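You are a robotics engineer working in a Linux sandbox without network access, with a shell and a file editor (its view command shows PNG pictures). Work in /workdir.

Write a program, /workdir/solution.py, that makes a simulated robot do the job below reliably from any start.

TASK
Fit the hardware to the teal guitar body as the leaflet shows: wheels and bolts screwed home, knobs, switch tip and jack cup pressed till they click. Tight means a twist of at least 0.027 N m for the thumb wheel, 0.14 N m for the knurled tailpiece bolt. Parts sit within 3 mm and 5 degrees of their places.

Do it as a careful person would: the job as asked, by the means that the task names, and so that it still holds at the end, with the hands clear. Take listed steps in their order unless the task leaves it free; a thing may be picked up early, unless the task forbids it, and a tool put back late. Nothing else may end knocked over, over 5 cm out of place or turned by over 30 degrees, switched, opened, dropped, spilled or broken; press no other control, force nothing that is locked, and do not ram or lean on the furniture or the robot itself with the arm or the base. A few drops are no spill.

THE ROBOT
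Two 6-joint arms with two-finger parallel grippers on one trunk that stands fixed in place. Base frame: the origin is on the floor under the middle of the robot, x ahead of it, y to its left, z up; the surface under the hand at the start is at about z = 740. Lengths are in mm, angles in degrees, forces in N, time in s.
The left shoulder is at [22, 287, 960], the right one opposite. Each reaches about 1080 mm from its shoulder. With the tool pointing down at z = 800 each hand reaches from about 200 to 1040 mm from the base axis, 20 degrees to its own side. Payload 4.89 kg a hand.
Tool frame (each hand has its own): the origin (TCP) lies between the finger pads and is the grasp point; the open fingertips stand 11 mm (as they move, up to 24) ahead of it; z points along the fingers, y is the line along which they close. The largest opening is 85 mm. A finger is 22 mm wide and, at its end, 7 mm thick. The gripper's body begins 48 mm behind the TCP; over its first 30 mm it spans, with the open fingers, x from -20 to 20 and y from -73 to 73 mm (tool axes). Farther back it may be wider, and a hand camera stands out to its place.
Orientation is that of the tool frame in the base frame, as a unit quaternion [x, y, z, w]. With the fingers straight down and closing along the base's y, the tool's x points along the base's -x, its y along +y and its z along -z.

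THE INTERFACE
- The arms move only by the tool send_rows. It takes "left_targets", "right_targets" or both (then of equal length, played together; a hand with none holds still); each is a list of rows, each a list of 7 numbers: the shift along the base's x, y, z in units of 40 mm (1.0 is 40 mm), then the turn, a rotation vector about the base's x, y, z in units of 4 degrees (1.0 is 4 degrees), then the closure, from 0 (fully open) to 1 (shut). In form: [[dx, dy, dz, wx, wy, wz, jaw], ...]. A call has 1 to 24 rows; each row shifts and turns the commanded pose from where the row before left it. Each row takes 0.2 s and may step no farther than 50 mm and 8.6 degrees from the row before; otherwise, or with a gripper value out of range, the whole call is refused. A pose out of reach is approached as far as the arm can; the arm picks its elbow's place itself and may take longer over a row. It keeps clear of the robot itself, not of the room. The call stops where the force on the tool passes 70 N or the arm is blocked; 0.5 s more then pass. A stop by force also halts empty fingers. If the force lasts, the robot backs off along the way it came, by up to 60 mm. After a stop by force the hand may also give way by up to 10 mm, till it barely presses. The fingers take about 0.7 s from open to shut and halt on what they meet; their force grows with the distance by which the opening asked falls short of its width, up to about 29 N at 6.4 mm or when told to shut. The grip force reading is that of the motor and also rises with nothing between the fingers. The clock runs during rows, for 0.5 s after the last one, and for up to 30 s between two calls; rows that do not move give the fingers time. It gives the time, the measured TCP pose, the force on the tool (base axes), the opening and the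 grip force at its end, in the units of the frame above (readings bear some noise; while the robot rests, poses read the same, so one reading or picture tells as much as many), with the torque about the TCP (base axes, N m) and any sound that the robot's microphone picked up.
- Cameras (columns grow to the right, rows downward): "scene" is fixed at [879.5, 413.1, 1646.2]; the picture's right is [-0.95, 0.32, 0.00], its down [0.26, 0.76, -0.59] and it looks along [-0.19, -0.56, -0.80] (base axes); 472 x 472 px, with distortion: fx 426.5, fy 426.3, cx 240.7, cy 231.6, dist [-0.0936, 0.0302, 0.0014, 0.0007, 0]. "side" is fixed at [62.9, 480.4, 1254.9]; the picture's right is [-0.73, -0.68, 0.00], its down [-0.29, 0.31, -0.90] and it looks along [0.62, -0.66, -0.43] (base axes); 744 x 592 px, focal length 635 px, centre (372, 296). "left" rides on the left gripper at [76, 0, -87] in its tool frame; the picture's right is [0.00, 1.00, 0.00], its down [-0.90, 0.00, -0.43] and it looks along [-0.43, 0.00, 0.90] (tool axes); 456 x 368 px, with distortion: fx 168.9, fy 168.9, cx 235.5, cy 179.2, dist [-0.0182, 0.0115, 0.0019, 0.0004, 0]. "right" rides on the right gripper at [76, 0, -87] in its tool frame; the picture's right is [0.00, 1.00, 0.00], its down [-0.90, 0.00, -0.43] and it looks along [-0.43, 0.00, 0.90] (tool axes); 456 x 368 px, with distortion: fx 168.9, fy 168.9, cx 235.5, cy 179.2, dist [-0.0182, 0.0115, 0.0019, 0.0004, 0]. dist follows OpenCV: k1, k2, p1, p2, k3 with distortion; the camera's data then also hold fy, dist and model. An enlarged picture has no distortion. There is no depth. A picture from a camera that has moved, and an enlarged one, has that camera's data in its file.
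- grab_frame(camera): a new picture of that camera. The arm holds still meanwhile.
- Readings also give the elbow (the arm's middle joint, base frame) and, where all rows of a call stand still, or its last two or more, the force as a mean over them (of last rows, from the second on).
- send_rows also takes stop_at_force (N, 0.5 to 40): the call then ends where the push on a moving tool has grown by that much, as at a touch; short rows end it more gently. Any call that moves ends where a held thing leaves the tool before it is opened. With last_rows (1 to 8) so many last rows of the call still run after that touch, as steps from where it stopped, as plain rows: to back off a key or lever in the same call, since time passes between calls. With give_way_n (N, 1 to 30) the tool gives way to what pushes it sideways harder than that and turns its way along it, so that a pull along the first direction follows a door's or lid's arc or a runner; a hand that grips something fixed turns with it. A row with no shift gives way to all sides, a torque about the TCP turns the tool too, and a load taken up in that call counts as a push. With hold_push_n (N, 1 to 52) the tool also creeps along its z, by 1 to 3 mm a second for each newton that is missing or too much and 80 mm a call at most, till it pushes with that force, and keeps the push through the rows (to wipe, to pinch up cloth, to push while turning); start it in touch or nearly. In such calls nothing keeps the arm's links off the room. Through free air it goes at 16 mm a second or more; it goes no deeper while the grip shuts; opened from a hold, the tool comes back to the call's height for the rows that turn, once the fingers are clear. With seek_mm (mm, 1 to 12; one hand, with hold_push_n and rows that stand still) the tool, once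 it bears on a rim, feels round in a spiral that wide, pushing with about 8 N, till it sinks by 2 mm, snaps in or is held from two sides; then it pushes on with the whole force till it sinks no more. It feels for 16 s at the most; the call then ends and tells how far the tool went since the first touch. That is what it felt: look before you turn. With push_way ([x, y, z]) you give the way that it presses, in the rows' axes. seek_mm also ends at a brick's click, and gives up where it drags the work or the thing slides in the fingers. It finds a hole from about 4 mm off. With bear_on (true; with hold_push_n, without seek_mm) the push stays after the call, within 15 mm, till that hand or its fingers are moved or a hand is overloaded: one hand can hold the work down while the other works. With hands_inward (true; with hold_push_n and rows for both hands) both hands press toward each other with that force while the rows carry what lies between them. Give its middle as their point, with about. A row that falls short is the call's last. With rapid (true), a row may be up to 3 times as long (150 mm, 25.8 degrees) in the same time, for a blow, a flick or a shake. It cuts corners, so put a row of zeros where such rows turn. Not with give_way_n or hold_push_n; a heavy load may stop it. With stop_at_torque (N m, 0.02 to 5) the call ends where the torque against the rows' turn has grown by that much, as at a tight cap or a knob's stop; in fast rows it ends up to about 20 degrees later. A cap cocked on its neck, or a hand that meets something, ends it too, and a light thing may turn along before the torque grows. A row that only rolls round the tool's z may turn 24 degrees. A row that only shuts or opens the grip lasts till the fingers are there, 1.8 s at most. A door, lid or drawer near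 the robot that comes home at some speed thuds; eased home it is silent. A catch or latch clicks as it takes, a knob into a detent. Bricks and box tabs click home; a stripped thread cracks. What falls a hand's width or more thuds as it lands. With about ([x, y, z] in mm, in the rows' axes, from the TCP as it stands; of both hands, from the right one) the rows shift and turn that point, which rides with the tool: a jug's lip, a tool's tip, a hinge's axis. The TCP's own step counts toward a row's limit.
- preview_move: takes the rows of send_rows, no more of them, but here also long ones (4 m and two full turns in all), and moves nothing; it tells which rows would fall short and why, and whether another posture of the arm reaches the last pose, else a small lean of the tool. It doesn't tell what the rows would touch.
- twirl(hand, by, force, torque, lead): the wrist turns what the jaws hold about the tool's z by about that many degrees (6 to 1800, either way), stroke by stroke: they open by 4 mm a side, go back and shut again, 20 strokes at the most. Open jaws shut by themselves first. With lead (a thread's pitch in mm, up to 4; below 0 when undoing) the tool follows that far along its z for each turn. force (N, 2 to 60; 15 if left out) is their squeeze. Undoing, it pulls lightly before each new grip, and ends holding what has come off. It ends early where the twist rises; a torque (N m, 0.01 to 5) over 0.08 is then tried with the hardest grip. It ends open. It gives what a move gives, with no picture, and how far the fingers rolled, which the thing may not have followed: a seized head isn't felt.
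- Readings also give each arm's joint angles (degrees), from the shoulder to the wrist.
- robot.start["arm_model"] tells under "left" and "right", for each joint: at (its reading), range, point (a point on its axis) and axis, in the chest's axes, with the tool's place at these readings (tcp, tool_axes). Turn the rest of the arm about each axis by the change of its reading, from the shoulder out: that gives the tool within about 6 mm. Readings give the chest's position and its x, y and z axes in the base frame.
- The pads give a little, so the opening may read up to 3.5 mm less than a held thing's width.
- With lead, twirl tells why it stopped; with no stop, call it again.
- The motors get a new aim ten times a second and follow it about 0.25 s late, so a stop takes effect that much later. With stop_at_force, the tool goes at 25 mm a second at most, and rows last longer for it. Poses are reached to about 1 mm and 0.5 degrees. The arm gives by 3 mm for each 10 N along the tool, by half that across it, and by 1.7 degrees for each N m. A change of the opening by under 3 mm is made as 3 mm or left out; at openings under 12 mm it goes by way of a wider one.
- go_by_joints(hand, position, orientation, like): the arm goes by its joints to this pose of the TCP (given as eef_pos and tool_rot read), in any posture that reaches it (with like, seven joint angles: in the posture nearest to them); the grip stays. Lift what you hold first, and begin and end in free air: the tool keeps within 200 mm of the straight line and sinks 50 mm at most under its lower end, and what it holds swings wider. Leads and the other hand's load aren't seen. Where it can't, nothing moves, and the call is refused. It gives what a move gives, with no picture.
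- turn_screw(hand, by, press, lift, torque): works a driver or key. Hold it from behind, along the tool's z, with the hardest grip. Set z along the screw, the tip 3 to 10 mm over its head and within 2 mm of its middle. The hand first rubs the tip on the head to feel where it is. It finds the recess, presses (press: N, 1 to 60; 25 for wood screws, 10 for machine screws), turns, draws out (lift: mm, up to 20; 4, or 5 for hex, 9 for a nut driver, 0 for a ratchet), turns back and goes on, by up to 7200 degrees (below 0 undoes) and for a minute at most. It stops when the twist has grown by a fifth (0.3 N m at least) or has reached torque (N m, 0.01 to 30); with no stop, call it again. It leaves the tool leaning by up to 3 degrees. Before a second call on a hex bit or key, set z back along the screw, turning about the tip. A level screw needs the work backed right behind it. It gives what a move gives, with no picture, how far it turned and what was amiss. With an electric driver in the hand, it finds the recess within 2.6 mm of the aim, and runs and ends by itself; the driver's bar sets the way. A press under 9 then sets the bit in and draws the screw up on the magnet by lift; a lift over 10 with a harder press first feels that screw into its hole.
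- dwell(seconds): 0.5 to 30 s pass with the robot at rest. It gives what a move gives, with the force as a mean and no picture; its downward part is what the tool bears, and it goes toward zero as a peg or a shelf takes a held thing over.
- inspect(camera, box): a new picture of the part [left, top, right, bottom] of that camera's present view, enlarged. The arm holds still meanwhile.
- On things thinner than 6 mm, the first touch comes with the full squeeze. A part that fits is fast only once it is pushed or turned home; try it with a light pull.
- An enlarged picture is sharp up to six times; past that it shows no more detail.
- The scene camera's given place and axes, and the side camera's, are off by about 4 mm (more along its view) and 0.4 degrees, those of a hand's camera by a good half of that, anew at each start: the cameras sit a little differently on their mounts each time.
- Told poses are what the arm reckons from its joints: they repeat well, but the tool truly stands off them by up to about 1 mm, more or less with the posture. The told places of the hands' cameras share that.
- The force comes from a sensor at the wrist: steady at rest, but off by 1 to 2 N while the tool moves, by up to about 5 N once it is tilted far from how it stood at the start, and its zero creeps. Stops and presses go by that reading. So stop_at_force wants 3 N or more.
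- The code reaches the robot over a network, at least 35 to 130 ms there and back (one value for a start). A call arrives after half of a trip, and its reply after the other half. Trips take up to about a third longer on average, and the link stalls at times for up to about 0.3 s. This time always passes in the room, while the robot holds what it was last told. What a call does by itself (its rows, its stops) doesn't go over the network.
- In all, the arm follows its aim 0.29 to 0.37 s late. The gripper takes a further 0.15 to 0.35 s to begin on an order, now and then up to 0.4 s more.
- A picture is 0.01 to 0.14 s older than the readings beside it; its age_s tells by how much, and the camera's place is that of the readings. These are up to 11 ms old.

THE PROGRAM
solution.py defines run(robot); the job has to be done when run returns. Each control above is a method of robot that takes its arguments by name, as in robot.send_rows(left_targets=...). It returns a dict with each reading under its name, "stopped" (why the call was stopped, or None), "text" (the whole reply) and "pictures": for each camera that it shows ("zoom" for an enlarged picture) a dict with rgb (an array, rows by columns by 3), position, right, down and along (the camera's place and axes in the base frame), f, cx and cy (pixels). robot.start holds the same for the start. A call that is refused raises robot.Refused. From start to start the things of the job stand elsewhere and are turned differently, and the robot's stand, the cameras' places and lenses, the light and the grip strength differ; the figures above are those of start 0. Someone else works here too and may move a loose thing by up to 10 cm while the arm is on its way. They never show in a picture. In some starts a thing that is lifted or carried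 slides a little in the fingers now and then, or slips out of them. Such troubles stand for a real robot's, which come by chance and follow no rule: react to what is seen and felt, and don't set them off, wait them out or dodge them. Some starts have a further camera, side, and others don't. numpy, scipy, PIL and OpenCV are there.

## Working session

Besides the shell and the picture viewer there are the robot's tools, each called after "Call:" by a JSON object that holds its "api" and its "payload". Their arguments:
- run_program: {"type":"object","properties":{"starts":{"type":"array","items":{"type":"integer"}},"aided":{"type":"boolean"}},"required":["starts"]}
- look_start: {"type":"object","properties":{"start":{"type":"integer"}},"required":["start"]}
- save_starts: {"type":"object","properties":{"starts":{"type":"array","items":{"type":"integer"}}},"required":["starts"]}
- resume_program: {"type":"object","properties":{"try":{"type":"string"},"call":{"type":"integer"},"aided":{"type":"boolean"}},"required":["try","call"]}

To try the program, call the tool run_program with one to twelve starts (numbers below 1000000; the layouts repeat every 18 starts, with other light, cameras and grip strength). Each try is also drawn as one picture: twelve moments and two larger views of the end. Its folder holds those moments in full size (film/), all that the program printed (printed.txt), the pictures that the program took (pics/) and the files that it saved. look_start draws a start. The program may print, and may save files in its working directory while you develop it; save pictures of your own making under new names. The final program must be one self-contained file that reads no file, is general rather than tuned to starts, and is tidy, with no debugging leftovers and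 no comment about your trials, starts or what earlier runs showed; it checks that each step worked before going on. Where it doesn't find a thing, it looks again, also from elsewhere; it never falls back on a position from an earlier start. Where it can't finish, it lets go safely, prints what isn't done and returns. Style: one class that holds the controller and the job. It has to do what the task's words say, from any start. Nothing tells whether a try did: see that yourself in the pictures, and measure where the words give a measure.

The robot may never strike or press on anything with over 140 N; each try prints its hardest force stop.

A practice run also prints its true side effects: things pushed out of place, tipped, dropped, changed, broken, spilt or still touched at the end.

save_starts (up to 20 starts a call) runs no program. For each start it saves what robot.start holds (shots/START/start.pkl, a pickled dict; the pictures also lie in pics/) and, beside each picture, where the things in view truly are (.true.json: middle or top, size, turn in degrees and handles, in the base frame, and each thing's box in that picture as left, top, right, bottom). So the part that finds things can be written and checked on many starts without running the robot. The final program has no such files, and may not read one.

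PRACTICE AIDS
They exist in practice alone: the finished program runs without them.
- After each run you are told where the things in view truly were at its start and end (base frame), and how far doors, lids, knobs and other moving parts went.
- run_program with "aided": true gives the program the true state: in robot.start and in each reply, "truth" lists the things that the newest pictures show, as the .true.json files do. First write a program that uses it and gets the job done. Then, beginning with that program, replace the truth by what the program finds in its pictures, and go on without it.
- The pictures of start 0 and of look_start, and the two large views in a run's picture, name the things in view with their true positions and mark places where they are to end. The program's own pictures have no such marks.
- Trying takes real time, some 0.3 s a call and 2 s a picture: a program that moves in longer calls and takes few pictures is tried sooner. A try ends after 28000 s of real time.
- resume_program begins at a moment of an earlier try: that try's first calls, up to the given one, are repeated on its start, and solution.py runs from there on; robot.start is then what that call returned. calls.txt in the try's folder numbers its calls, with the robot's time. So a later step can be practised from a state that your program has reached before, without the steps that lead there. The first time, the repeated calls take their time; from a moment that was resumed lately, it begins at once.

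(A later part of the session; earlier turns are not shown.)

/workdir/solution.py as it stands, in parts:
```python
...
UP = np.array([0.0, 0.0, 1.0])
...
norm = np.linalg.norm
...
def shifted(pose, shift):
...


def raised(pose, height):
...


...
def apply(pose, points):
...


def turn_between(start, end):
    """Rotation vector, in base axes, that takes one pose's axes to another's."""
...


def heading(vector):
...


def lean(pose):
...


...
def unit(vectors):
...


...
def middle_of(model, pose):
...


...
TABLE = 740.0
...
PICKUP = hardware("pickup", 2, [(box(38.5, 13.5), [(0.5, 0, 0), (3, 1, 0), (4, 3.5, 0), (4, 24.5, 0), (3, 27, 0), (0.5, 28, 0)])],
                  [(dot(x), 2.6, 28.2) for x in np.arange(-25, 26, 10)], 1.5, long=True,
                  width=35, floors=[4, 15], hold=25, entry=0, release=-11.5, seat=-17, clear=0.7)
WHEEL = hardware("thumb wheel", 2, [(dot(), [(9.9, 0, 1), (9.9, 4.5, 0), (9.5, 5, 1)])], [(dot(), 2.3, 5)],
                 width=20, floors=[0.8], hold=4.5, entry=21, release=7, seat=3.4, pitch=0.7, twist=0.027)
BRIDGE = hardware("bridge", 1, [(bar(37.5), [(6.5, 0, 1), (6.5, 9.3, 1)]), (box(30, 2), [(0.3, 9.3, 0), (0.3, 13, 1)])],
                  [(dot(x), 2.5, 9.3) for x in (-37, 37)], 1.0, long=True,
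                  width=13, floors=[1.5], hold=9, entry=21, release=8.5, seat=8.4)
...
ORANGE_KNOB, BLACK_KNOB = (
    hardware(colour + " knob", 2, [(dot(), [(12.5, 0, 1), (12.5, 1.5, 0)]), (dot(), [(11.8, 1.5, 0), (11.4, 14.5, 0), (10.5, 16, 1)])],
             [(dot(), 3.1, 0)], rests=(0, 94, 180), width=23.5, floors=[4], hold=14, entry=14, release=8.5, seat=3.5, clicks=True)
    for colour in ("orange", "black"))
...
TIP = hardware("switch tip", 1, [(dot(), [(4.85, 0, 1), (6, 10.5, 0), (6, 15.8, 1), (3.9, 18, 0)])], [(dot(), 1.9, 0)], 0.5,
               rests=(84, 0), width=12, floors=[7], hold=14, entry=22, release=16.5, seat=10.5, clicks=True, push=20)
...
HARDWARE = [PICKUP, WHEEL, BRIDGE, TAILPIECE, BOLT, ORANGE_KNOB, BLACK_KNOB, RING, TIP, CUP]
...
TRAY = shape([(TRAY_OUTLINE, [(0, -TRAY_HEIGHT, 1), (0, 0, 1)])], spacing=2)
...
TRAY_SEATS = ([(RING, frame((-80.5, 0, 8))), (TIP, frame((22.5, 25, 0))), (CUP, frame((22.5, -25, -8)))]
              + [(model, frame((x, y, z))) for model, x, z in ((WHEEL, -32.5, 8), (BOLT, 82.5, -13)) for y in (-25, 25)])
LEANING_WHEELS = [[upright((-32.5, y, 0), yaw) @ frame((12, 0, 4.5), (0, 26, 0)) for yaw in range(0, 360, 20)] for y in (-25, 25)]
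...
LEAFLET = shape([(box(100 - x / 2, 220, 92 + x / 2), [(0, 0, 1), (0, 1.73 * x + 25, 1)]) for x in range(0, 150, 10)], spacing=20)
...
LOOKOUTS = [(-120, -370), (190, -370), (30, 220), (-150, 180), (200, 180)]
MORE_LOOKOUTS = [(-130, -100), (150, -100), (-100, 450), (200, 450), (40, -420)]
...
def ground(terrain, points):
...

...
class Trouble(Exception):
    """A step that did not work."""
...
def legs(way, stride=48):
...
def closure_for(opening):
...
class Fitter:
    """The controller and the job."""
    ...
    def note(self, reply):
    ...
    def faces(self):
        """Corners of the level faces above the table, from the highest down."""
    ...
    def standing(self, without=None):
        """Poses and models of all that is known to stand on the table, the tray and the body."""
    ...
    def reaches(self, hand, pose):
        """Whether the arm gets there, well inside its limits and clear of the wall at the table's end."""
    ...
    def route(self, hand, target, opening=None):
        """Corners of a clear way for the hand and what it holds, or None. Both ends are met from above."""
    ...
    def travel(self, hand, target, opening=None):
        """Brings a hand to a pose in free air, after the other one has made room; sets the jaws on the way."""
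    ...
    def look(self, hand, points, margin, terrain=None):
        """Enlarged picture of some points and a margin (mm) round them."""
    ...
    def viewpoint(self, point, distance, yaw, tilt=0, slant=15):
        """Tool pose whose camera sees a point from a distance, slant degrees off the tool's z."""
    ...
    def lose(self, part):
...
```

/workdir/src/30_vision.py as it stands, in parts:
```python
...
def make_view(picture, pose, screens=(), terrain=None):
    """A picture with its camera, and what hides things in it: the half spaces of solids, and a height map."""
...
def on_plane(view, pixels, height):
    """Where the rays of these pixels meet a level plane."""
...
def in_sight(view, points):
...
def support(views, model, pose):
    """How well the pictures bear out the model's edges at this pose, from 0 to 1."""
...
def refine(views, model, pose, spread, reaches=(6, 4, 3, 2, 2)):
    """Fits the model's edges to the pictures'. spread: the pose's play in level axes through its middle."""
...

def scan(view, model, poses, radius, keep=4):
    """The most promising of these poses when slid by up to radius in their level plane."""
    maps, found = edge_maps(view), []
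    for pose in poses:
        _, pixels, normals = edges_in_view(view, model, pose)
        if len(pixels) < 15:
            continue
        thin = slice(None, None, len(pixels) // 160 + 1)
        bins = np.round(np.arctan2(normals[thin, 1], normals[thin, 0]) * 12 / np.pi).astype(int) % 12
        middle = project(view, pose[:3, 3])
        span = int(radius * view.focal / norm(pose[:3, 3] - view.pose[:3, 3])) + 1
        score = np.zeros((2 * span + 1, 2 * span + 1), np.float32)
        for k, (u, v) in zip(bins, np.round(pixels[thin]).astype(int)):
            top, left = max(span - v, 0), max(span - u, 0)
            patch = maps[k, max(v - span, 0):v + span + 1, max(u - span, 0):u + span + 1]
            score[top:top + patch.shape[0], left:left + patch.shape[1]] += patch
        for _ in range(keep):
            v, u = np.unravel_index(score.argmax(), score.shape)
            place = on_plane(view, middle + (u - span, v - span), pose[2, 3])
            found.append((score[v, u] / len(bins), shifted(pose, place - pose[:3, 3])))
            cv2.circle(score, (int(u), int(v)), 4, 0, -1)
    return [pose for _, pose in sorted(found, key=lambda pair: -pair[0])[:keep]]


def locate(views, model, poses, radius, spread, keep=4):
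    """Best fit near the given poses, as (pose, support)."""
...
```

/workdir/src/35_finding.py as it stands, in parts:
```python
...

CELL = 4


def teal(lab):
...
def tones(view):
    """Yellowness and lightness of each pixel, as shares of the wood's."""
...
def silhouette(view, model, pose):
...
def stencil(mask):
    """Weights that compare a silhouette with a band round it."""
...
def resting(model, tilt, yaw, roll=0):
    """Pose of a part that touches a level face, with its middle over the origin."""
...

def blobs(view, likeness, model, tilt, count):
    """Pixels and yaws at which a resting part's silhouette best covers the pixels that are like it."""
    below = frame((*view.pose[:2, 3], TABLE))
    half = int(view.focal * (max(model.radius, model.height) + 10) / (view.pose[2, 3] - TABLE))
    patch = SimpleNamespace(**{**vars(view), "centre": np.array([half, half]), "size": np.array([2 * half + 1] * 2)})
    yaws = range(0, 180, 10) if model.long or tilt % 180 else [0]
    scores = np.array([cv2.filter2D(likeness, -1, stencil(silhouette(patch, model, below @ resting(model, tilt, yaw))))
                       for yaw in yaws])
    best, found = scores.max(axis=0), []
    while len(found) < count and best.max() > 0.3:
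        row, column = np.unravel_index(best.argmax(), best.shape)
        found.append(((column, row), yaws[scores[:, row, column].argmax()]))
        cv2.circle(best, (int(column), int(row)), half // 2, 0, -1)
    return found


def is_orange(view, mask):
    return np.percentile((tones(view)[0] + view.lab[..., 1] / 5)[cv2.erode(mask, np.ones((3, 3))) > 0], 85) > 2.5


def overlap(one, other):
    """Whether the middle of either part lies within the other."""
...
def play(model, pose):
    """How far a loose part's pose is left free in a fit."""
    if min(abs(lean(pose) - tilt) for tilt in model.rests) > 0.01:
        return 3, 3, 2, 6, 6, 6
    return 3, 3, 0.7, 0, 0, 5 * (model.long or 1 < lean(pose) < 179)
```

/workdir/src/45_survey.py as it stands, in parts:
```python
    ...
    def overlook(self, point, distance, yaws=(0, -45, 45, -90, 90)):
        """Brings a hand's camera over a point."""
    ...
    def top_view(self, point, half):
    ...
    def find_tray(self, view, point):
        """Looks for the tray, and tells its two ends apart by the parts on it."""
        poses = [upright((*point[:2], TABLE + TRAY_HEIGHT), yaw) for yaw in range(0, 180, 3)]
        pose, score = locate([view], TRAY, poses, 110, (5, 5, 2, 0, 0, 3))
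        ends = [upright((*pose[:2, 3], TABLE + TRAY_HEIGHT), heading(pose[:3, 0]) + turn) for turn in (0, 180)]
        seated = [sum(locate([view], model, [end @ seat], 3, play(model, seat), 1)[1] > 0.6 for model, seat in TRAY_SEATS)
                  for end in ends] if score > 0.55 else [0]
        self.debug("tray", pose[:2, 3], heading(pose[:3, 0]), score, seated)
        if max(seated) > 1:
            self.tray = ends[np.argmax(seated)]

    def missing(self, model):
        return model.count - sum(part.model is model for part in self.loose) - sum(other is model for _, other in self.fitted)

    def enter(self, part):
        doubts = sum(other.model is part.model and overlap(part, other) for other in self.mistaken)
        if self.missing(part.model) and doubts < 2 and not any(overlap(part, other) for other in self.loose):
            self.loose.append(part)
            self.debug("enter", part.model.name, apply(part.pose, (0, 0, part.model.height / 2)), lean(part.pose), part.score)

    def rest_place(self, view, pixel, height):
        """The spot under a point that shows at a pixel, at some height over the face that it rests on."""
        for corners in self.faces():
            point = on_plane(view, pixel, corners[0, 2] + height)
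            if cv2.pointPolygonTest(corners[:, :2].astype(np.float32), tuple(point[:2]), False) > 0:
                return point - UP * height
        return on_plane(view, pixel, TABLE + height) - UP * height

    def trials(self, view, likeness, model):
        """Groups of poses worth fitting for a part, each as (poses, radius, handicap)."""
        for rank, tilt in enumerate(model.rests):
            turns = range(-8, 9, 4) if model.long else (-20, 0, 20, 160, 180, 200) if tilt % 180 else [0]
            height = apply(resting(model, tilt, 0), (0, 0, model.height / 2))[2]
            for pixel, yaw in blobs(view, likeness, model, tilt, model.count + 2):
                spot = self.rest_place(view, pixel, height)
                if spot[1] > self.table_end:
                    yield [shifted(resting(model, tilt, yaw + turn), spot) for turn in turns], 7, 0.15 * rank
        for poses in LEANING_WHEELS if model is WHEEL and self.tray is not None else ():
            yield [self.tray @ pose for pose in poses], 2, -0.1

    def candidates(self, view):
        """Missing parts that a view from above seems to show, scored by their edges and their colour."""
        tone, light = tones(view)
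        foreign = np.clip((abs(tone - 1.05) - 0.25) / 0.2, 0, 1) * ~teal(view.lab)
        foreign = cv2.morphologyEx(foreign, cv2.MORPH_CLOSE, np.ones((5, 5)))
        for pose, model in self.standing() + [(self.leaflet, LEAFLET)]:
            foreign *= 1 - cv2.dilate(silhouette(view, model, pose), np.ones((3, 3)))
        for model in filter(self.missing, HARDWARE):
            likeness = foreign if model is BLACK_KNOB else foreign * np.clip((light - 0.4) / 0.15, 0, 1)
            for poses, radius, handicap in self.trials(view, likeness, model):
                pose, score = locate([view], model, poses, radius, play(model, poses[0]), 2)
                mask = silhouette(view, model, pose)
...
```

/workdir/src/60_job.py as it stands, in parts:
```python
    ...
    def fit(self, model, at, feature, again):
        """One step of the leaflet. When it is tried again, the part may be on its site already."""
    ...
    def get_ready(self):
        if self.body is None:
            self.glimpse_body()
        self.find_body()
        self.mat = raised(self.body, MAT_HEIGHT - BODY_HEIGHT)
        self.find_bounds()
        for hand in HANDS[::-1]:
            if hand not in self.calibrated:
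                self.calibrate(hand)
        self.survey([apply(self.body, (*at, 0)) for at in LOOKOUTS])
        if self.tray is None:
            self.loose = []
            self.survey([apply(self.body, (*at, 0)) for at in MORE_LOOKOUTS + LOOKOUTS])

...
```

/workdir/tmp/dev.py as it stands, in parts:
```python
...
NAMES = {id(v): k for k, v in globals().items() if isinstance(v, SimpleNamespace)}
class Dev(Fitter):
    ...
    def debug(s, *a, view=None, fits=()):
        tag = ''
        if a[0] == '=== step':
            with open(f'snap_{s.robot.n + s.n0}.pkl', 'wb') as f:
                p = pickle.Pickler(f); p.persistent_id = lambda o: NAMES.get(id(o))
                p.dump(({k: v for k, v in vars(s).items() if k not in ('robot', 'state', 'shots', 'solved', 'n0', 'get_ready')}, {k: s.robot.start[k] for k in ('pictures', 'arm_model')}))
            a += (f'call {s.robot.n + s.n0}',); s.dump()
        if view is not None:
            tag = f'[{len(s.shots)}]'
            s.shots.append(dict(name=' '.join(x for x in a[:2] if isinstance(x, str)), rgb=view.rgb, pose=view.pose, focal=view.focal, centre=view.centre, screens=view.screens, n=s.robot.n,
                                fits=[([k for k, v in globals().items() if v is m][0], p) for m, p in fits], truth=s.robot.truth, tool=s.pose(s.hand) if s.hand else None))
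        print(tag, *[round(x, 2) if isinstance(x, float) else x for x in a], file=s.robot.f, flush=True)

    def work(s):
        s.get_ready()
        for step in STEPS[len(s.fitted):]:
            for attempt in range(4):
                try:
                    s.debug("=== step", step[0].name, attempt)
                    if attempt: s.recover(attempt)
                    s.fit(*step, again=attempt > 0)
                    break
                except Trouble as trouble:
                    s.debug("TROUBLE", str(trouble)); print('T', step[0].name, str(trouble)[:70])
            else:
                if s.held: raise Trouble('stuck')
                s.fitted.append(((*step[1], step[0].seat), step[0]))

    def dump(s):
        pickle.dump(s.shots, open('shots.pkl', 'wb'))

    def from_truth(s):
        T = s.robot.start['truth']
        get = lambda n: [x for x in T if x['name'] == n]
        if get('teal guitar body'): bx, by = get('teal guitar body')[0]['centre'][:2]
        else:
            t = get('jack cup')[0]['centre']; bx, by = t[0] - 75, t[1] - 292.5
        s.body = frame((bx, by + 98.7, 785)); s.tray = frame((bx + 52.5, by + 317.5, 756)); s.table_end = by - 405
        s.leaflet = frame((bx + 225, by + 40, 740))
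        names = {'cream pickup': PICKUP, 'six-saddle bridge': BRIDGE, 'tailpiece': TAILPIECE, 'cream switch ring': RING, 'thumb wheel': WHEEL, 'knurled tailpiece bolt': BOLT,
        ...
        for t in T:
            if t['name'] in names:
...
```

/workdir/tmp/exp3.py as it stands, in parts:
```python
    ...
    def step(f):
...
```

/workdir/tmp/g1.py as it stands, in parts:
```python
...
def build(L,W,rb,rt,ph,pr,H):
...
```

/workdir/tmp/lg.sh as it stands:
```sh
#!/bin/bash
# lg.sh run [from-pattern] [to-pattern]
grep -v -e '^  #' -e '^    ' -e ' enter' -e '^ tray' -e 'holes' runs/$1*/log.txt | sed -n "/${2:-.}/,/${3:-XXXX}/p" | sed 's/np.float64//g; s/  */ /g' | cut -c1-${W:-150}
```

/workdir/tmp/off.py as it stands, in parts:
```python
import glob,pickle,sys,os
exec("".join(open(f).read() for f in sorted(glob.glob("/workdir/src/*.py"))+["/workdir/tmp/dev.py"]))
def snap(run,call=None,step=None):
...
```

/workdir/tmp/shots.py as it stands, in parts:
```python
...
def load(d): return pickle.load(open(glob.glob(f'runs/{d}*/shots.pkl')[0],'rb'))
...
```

```bash
cd /workdir; tmp/lg.sh 021; grep -B3 -A3 pushed runs/021*/log.txt | cut -c1-220; python tmp/shots.py 021 5 0.8
```

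```text
 === step switch tip 0 call 685
 plan right [ 8.96 -0. -0. ] [736.55 109.65 781.58] 26.0 False 84.0
[0] sight switch tip [-0.89 -0.34 0.53] 83.31 [(0.72), (0.34)]
[1] hold switch tip [-0.33 0.38 0.01] [ 0.01 -0.21 0.07] 0.8
 plan right [119.89 55. -0. ] [761.72 11.89 809.04] 26.0 False 0.0
[2] sight switch tip [0.24 0.72 0.1 ] 84.0 [(0.74), (0.29)]
[3] hold switch tip [-0.5 -0.01 0.17] [-0.26 0.92 -0. ] 0.8
 plan right [0. 0. 0.] [769.9 -2.34 815.89] 26.0 True 0.0
[4] sight switch tip [ 1.42 0.38 -0.41] 0.0 [(0.86)]
[5] hold switch tip [-0.06 0.22 -0.13] [0.03 0.09 0. ] 0.73
[6] site [ 0.68 0.47 -0.09] 0.0 0.69
 foot switch tip 17.45
 pushed 9.65 True
[7] on site switch tip [1.19 0.77 9.78] 0.0 0.72
[8] on site switch tip [1.17 0.77 9.87] 0.0 0.71
 === step jack cup 0 call 728
 plan left [0. 0. 0.] [835.15 120.13 784.04] 42.0 True 0.0
[9] sight jack cup [-0.16 0.13 0.48] 0.0 [(0.86)]
[10] hold jack cup [ 0.06 0.05 -0.05] [ 0.26 -0.07 -0. ] 0.77
[11] site [ 0.22 0.28 -0.06] 0.0 0.91
 foot jack cup -11.12
[12] on site jack cup [ 0.29 0.01 -13.49] 0.0 0.76
 press 18 0.7 False
 press 28 -0.3 True
[13] on site jack cup [ 0.22 0.11 -14.42] 0.0 0.65
  #37 t1281/9 r 7 {'stop_at_force': 4} [843.7, -320.1, 833.4] [-0.0, 0.1, -0.1] F[-1.4, 0.2, 4.1] Tz-0.02 w12.0 g27.0 
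 foot switch tip 17.45
  #38 t1284/11 r 9 {'stop_at_force': 20} [843.6, -320.0, 825.6] [-0.0, 0.1, -0.1] F[-2.8, -0.3, 11.9] Tz-0.02 w12.0 g26.9 heard: snap
 pushed 9.65 True
  #39 t1286/6 r 1  [843.6, -320.1, 825.6] [-0.0, 0.1, -0.1] F[-0.3, 0.0, 0.5] Tz-0.01 w18.5 g0.1 
  #40 t1287/1 r 3  [842.5, -320.4, 861.3] [-0.0, 0.1, -0.1] F[-0.6, -0.2, -0.6] Tz-0.04 w18.5 g0.1 
    off [0.2  0.08 0.64] [-0.11  0.11 -0.  ]
```

View /workdir/tmp/a.png

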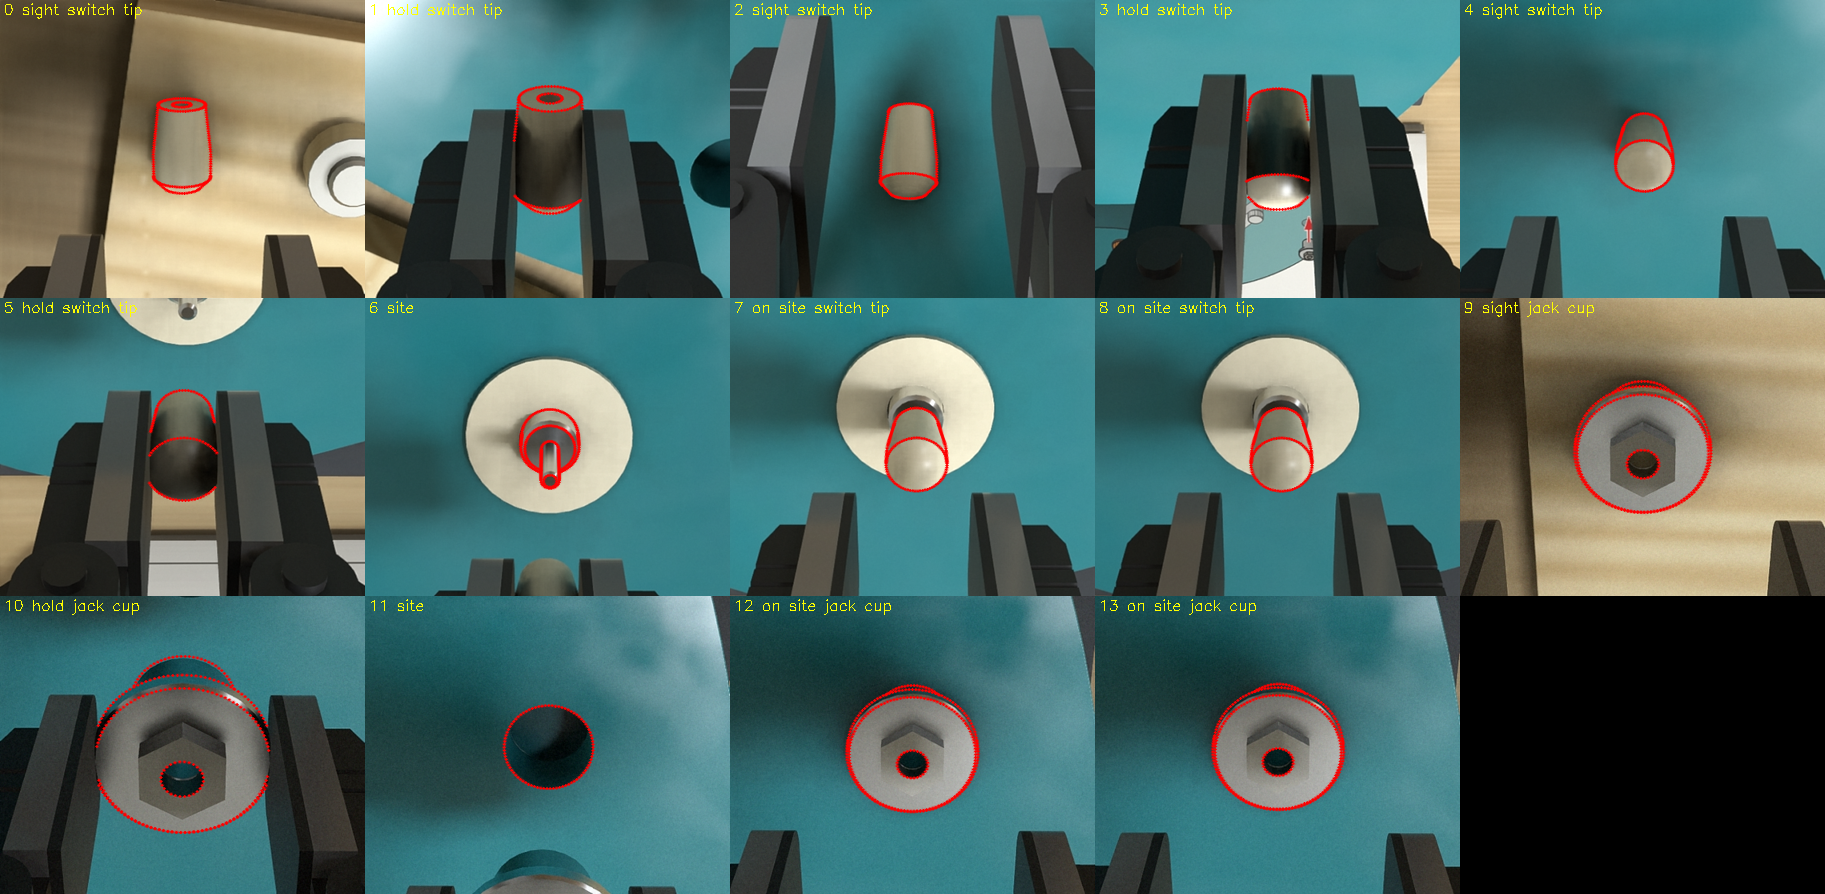

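```bash
cd /workdir; python - <<'EOF'
def sub(f,a,b,n=1):
    s=open('/workdir/src/'+f).read(); assert s.count(a)>=1,(f,a); open('/workdir/src/'+f,'w').write(s.replace(a,b) if n==0 else s.replace(a,b,n))
sub('30_vision.py','def scan(view, model, poses, radius, keep=4):','def scan(view, model, poses, radius, keep=4, each=4):')
sub('30_vision.py','        for _ in range(keep):\n','        for _ in range(min(keep, each)):\n')
sub('35_finding.py','''def blobs(view, likeness, model, tilt, count):
    """Pixels and yaws at which a resting part's silhouette best covers the pixels that are like it."""''','''def attitudes(model, yaw):
    """Poses that cover the ways in which a fallen part can lie; a long one lies along about this yaw."""
    if model.long:
        return [resting(model, tilt, yaw + turn, roll) for roll in range(0, 360, 18) for tilt in range(-45, 46, 15) for turn in (-6, 0, 6)]
    tilts = {*model.rests, *range(0, 181 if len(model.rests) > 1 else 91, 15)}
    return [resting(model, tilt, yaw) for tilt in sorted(tilts) for yaw in (range(0, 360, 20) if tilt % 180 else [0])]


def settled(terrain, model, pose):
    """The pose, raised or lowered till the part touches the terrain."""
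    points = apply(pose, model.points)
    return raised(pose, (ground(terrain, points) - points[:, 2]).max())


def nearest_rest(model, pose):
    """The pose, turned about the part's middle into the nearest of its rests."""
    tilt = min(model.rests, key=lambda tilt: abs(tilt - lean(pose)))
    rest = resting(model, tilt, heading(pose[:3, 2 if tilt % 180 else 0]))
    return shifted(rest, middle_of(model, pose) - middle_of(model, rest))


def blobs(view, likeness, model, tilt, count):
    """Pixels and yaws at which a resting part's silhouette best covers the pixels that are like it, with their scores."""''')
sub('35_finding.py','found.append(((column, row), yaws[scores[:, row, column].argmax()]))','found.append(((column, row), yaws[scores[:, row, column].argmax()], best.max()))')
f='45_survey.py'
s=open('/workdir/src/'+f).read()
a=s.index('    def missing(self, model)')
s=s[:a]+'''    def missing(self, model):
        return model.count - sum(part.model is model for part in self.loose) - sum(other is model for _, other in self.fitted)

    def enter(self, part):
        if self.missing(part.model) and not any(overlap(part, other) for other in self.loose):
            self.loose.append(part)
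            self.debug("enter", part.model.name, middle_of(part.model, part.pose), lean(part.pose), part.score)

    def rest_place(self, view, pixel, height):
        """The spot under a point that shows at a pixel, at some height over the face that it rests on."""
        for corners in self.faces():
            point = on_plane(view, pixel, corners[0, 2] + height)
            if cv2.pointPolygonTest(corners[:, :2].astype(np.float32), tuple(point[:2]), False) > 0:
                return point - UP * height
        return on_plane(view, pixel, TABLE + height) - UP * height

    def likenesses(self, view):
        """For each missing kind of part, how far each pixel may belong to one: no wood, no teal and no known thing."""
        tone, light = tones(view)
        foreign = np.clip((abs(tone - 1.05) - 0.25) / 0.2, 0, 1) * ~teal(view.lab)
        foreign = cv2.morphologyEx(foreign, cv2.MORPH_CLOSE, np.ones((5, 5)))
        for pose, model in self.standing() + [(self.leaflet, LEAFLET)]:
            foreign *= 1 - cv2.dilate(silhouette(view, model, pose), np.ones((3, 3)))
        return [(model, foreign if model is BLACK_KNOB else foreign * np.clip((light - 0.4) / 0.15, 0, 1))
                for model in HARDWARE if self.missing(model)]

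    def spots(self, view, likeness, model, tilt):
        """Places, yaws and scores at which a part may rest at a tilt."""
        height = middle_of(model, resting(model, tilt, 0))[2]
        found = [(self.rest_place(view, pixel, height), yaw, score) for pixel, yaw, score in blobs(view, likeness, model, tilt, model.count + 2)]
        return [spot for spot in found if spot[0][1] > self.table_end]

    def trials(self, view, likeness, model):
        """Groups of poses worth fitting for a part, each as (poses, radius, handicap)."""
        for rank, tilt in enumerate(model.rests):
            turns = range(-8, 9, 4) if model.long else (-20, 0, 20, 160, 180, 200) if tilt % 180 else [0]
            for spot, yaw, _ in self.spots(view, likeness, model, tilt):
                yield [shifted(resting(model, tilt, yaw + turn), spot) for turn in turns], 7, 0.15 * rank
        for poses in LEANING_WHEELS if model is WHEEL and self.tray is not None else ():
            yield [self.tray @ pose for pose in poses], 2, -0.1

    def candidates(self, view):
        """Missing parts that a view from above seems to show, scored by their edges and their colour."""
        for model, likeness in self.likenesses(view):
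            for poses, radius, handicap in self.trials(view, likeness, model):
                pose, score = locate([view], model, poses, radius, play(model, poses[0]), 2)
                mask = silhouette(view, model, pose)
                if score > 0.45 and in_sight(view, apply(pose, model.points)).mean() > 0.9 and colour_fits(view, model, mask):
                    yield SimpleNamespace(model=model, pose=pose, score=score + (stencil(mask) * likeness).sum() - handicap)

    def look_down(self, place):
        """A view from above on a place. The tray is looked for in it, if it is unknown or has moved."""
        point = np.array([*place[:2], TABLE])
        self.overlook(point, 420)
        view = self.top_view(point, 205)
        self.debug("survey", point, view=view)
        if self.tray is None or is_gone(view, TRAY, self.tray):
            self.find_tray(view, point)
        return view

    def survey(self, places):
        """Looks down on some places and enters the parts that plainly show there."""
        views = []
        for place in places:
            with suppress(Trouble):
                views.append(self.look_down(apply(self.body, (*place, 0))))
        for view, (model, seat) in itertools.product(views, TRAY_SEATS if self.tray is not None else ()):
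            pose, score = locate([view], model, [self.tray @ seat], 3, play(model, seat), 2)
            if score > 0.6 and norm((pose - self.tray @ seat)[:2, 3]) < 3:
                self.enter(SimpleNamespace(model=model, pose=pose, score=score))
        for least in (1.35, 1.05):
            for part in sorted((part for view in views for part in self.candidates(view)), key=lambda part: -part.score):
                if part.score > least:
                    self.enter(part)

    def suspects(self, view):
        """Missing parts that a view from above may show in any attitude, each with its other likely poses."""
        terrain = self.terrain()
        for model, likeness in self.likenesses(view):
            spots = sorted((spot for tilt in model.rests for spot in self.spots(view, likeness, model, tilt)), key=lambda spot: -spot[2])
            spots = [spot for k, spot in enumerate(spots) if all(norm(spot[0] - other[0]) > 12 for other in spots[:k])]
            for spot, yaw, _ in spots[:3]:
                poses = [settled(terrain, model, shifted(pose, spot)) for pose in attitudes(model, yaw)]
                poses = scan(view, model, [pose for pose in poses if pose[2, 3] < TABLE + 120], 9, 30, 1)
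                pose, score = locate([view], model, poses[:8], 1, FREE_PLAY, 6) if poses else (None, 0)
                if score > 0.35 and colour_fits(view, model, mask := silhouette(view, model, pose)):
                    yield SimpleNamespace(model=model, pose=pose, others=poses, score=score + (stencil(mask) * likeness).sum())

    def side_views(self, point, margin):
        """Two close views of a point, from sides that lie well apart."""
        views, terrain = [], self.terrain()
        for tilt, yaw in itertools.product((0, -15, 15, 30), (-60, 60, 0, -120, 120, -90, 90, -30, 30)):
            pose = self.viewpoint(point, 215, yaw, tilt, 22)
            ray = unit(apply(pose, self.mount[self.hand][:3, 3]) - point)
            if (len(views) < 2 and all(ray @ unit(view.pose[:3, 3] - point) < 0.85 for view in views)
                    and self.reaches(self.hand, pose) and self.route(self.hand, pose)):
                self.travel(self.hand, pose, 85)
                views.append(self.look(self.hand, point, margin, terrain))
        if not views:
            raise Trouble("there is no place to look from")
        return views

    def examine(self, part, top):
        """Finds from close by how a suspected part lies; tells whether it is that part."""
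        model = part.model
        views = self.side_views(middle_of(model, part.pose), model.radius + model.height / 2 + 18)
        pose, score = fit_fallen(top, views, model, [part.pose] + part.others)
        for view in views:
            self.debug("examine", model.name, middle_of(model, pose), lean(pose), score, part.score, view=view, fits=[(model, pose)])
        part.pose = pose
        return score > model.clear

    def search(self, place):
        """Looks down on a place for the parts that have gone missing, however they lie."""
        view = self.look_down(place)
        self.loose = [part for part in self.loose if not is_gone(view, part.model, part.pose)]
        for part in sorted(self.suspects(view), key=lambda part: -part.score):
            doubts = sum(other.model is part.model and overlap(part, other) for other in self.mistaken)
            if part.score > 0.75 and doubts < 2 and self.missing(part.model) and not any(overlap(part, other) for other in self.loose):
                if self.examine(part, view):
                    self.enter(part)
                else:
                    self.mistaken.append(part)

    def find(self, model, site):
        """A loose part of a kind; those that are missing are looked for, first where one was last seen."""
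        places = [apply(self.body, (*at, 0)) for at in LOOKOUTS + MORE_LOOKOUTS]
        if self.last_seen is not None:
            places = sorted(places + [self.last_seen], key=lambda place: norm((place - self.last_seen)[:2]))
        while places and self.missing(model):
            with suppress(Trouble):
                self.search(places.pop(0))
        parts = [part for part in self.loose if part.model is model]
        if not parts:
            self.mistaken = []
            raise Trouble("it is nowhere to be seen")
        return min(parts, key=lambda part: norm((part.pose - site)[:2, 3]))
'''
open('/workdir/src/'+f,'w').write(s)
sub(f,'''        seated = [sum(locate([view], model, [end @ seat], 3, play(model, seat), 1)[1] > 0.6 for model, seat in TRAY_SEATS)
                  for end in ends] if score > 0.55 else [0]
        self.debug("tray", pose[:2, 3], heading(pose[:3, 0]), score, seated)
        if max(seated) > 1:
            self.tray = ends[np.argmax(seated)]
''','''        self.debug("tray", pose[:2, 3], heading(pose[:3, 0]), score)
        if score > 0.55 and self.tray is not None:
            self.tray = min(ends, key=lambda end: norm(turn_between(self.tray, end)))
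        elif score > 0.55:
            seated = [sum(locate([view], model, [end @ seat], 3, play(model, seat), 1)[1] > 0.6 for model, seat in TRAY_SEATS)
                      for end in ends]
            self.tray = ends[np.argmax(seated)] if max(seated) > 1 else None
''')
sub('35_finding.py','''def is_orange(view, mask):
    return np.percentile((tones(view)[0] + view.lab[..., 1] / 5)[cv2.erode(mask, np.ones((3, 3))) > 0], 85) > 2.5
''','''def colour_fits(view, model, mask):
    """Whether what a mask covers is orange just if the part is. The bridge, with its brass saddles, may be either."""
    hues = (tones(view)[0] + view.lab[..., 1] / 5)[cv2.erode(mask, np.ones((3, 3))) > 0]
    return len(hues) > 0 and (model is BRIDGE or (np.percentile(hues, 85) > 2.5) == (model is ORANGE_KNOB))
''')
sub('35_finding.py','        return 3, 3, 2, 6, 6, 6\n','        return FREE_PLAY\n')
sub('35_finding.py','CELL = 4','CELL = 4\nFREE_PLAY = (3, 3, 2, 6, 6, 6)')
open('/workdir/src/35_finding.py','a').write('''

def is_gone(view, model, pose):
    """Whether a view that should show a thing does not."""
    return in_sight(view, apply(pose, model.points)).all() and locate([view], model, [pose], 4, play(model, pose), 2)[1] < 0.3


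def fit_fallen(top, views, model, poses):
    """Pose and support of a part in close views, given poses that fit the view from above at some height."""
    rays = [(middle_of(model, pose) - top.pose[:3, 3]) / (middle_of(model, pose) - top.pose[:3, 3])[2] for pose in poses]
    poses = [shifted(pose, ray * height) for pose, ray in zip(poses, rays) for height in range(-28, 21, 4)]
    fits = [refine([top, *views], model, pose, FREE_PLAY) for view in views for pose in scan(view, model, poses, 3, 6, 1)]
    fits = [refine(views, model, pose, FREE_PLAY, (4, 3, 2, 2)) for pose in fits]
    fits += [refine(views, model, rest, play(model, rest)) for rest in (nearest_rest(model, pose) for pose in fits)]
    return max(((pose, support(views, model, pose)) for pose in fits), default=(poses[0], 0.0),
               key=lambda fit: fit[1] + 0.04 * (play(model, fit[0]) != FREE_PLAY) + 0.03 * (lean(fit[0]) < 45))
''')
sub('60_job.py','''        self.survey([apply(self.body, (*at, 0)) for at in LOOKOUTS])
        if self.tray is None:
            self.loose = []
            self.survey([apply(self.body, (*at, 0)) for at in MORE_LOOKOUTS + LOOKOUTS])''','''        self.survey(LOOKOUTS)
        if self.tray is None:
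            self.loose = []
            self.survey(MORE_LOOKOUTS + LOOKOUTS)''')

# dev: injected drops
s=open('/workdir/tmp/dev.py').read()
s=s.replace('''    def dump(s):''','''    def travel(s, hand, target, opening=None):
        if not hasattr(s, 'rng'): s.rng = np.random.default_rng(int(abs(s.aim['right'][0, 3]) * 1000) + SEED); s.dropped = set()
        key = len(s.fitted)
        if s.held and key not in s.dropped and s.rng.random() < DROP.get(s.held.model.name, DROP.get('all', 0)) and norm((target - s.aim[hand])[:2, 3]) > 60 and (way := s.route(hand, target)):
            s.dropped.add(key); poses = legs([s.aim[hand], *way], 32); k = int(s.rng.integers(1, len(poses)))
            poses = [s.aim[hand]] + poses[:k + 4]
            rows = [[*map(float, np.r_[(b - a)[:3, 3] / 40, turn_between(a, b) / 4]), 1.0 if i < k else closure_for(s.held.width + 14)] for i, (a, b) in enumerate(zip(poses, poses[1:]))]
            rows += [[0] * 6 + rows[-1][6:]] * 3
            for j in range(len(rows) % 24 - 24 if len(rows) % 24 else 0, len(rows), 24): s.note(s.robot.send_rows(**{hand + '_targets': rows[max(j, 0):j + 24]}))
            s.aim[hand] = s.pose(hand); s.closure[hand] = rows[-1][6]; s.held.pose = s.pose(hand); s.debug('DROPPED', s.held.model.name, s.pose(hand)[:3, 3]); s.lose(s.held)
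            raise Trouble('dropped on purpose')
        Fitter.travel(s, hand, target, opening)

    def dump(s):''')
s=s.replace("screens=view.screens, n=s.robot.n,","screens=view.screens, n=s.robot.n, things=[(p, NAMES[id(m)]) for p, m in s.standing()], world=(s.body, s.mat, s.tray, s.leaflet, s.table_end), fitted=[(at, NAMES[id(m)]) for at, m in s.fitted], loose=[(q.pose, NAMES[id(q.model)]) for q in s.loose],")
s=s.replace("'solved', 'n0', 'get_ready')","'solved', 'n0', 'get_ready', 'rng', 'dropped')")
s=s.replace("for attempt in range(4):","for attempt in range(5):")
s=s.replace("print('T', step[0].name, str(trouble)[:70])","'on purpose' in str(trouble) or print('T', step[0].name[:12], str(trouble)[:40])")
s=s[:s.index('    def from_truth')]
open('/workdir/tmp/dev.py','w').write(s)
EOF
cat > build.sh <<'EOF'
#!/bin/bash
# usage: [DROP="{'all': .5}"] [SEED=0] build.sh [snapshot]
(cat src/*.py tmp/dev.py; echo "DROP = ${DROP:-dict()}; SEED = ${SEED:-0}"; if [ -n "$1" ]; then echo "RESUME = '$1'"; else echo "RESUME = None"; fi; cat tmp/main_dev.py) > solution.py && python -c "import solution"
EOF
cat > tmp/t3.py <<'EOF'
exec(open('/workdir/tmp/off.py').read())
import time
def view_of(e): return make_view(dict(rgb=e['rgb'],f=e['focal'],cx=e['centre'][0],cy=e['centre'][1]),e['pose'],e['screens'])
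for r,call,i,m in ((64,677,93,TIP),(59,82,24,PICKUP),(60,134,36,WHEEL),(60,87,24,PICKUP)):
    s=snap(f'019_start{r}',call); S=pickle.load(open(f'runs/019_start{r}/shots.pkl','rb')); v=view_of(S[i])
    if s.held: s.lose(s.held)
    t=time.time(); print(r,[(p.model.name,is_gone(v,p.model,p.pose)) for p in s.loose if in_sight(v,apply(p.pose,p.model.points)).all()],is_gone(v,TRAY,s.tray))
    for p in s.suspects(v): print('  ',p.model.name,middle_of(p.model,p.pose),lean(p.pose),p.score,time.time()-t)
    print([(x['centre'],x['tilt']) for x in S[i]['truth'] if m.name in x['name']])
    t=time.time(); print(fit_fallen(v,[v],m,[p.pose]+p.others)[1],time.time()-t)
EOF
python tmp/t3.py
```

```text
64 [] False
   switch tip [ 772.05 -323.13  796.1 ] 1.5187364776473937 1.4793588681705678 0.9982218742370605
   switch tip [ 730.04 -182.18  794.86] 151.0715796578195 0.12113447966940133 1.338061809539795
[([776.0, -322.0, 793.0], 118)]
0.41577030808230997 0.6200706958770752
59 [] False
   pickup [ 799.99 -552.74  753.26] 179.40040472552326 1.8633338526302692 1.2375147342681885
   pickup [ 818.92 -558.15  753.83] 1.3329773017946964 1.0551220615395982 1.9531426429748535
   pickup [ 786.89 -544.53  777.99] 65.04614123051547 1.091014853358836 2.6537649631500244
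[([801.0, -552.0, 754.0], 0), ([610.0, -212.0, 783.0], 0)]
0.7340857605360431 0.7977066040039062
60 [('switch ring', np.False_), ('jack cup', np.False_), ('tailpiece bolt', np.False_), ('black knob', np.False_), ('black knob', np.False_)] False
   thumb wheel [ 755.46 -110.32  786.83] 2.852720504440364 1.693721935276208 0.5430495738983154
[([730.0, 70.0, 766.0], 0), ([755.0, -110.0, 787.0], 0)]
0.9624667473951619 0.603107213973999
60 [] False
   pickup [ 736.76 -195.82  814.18] 71.45428366572202 1.1431086606183674 1.2093780040740967
[([734.0, -196.0, 799.0], 0), ([710.0, -262.0, 783.0], 0)]
0.813630980337649 0.7382223606109619
```

```bash
cd /workdir; python - <<'EOF'
def sub(f,a,b,n=1):
    s=open('/workdir/src/'+f).read(); assert s.count(a)>=1,(f,a); open('/workdir/src/'+f,'w').write(s.replace(a,b) if n==0 else s.replace(a,b,n))
sub('45_survey.py','''                poses = [settled(terrain, model, shifted(pose, spot)) for pose in attitudes(model, yaw)]
                poses = scan(view, model, [pose for pose in poses if pose[2, 3] < TABLE + 120], 9, 30, 1)
''','''                poses = [shifted(pose, spot) for pose in attitudes(model, yaw)]
                poses += [on_top for pose in poses if 4 < ((on_top := settled(terrain, model, pose)) - pose)[2, 3] < 50]
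                poses = scan(view, model, poses, 9, 30, 1)
''')
EOF
python tmp/t3.py; DROP="{'all': .35}" ./build.sh
```

```text
64 [] False
   switch tip [ 772.17 -323.14  794.14] 1.3555952882619478 1.4910433737033801 1.0000534057617188
   switch tip [ 730.04 -182.18  794.86] 151.0715796578195 0.12113447966940133 1.3492050170898438
[([776.0, -322.0, 793.0], 118)]
0.41577030808230997 0.6133289337158203
59 [] False
   pickup [ 799.99 -552.74  753.26] 179.40040472552326 1.8633338526302692 1.2267656326293945
   pickup [ 818.92 -558.15  753.83] 1.3329773017946964 1.0551220615395982 1.9469146728515625
   pickup [ 786.89 -544.53  777.99] 65.04614123051547 1.091014853358836 2.6485090255737305
[([801.0, -552.0, 754.0], 0), ([610.0, -212.0, 783.0], 0)]
0.7340857605360431 0.7589612007141113
60 [('switch ring', np.False_), ('jack cup', np.False_), ('tailpiece bolt', np.False_), ('black knob', np.False_), ('black knob', np.False_)] False
   thumb wheel [ 755.46 -110.32  786.83] 2.852720504440364 1.693721935276208 0.5357053279876709
[([730.0, 70.0, 766.0], 0), ([755.0, -110.0, 787.0], 0)]
0.9624667473951619 0.6148767471313477
60 [] False
   pickup [ 734.94 -196.48  798.35] 179.8426987726426 1.5643598244904813 1.2708518505096436
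[([734.0, -196.0, 799.0], 0), ([710.0, -262.0, 783.0], 0)]
0.8933570888290502 0.7021162509918213
```

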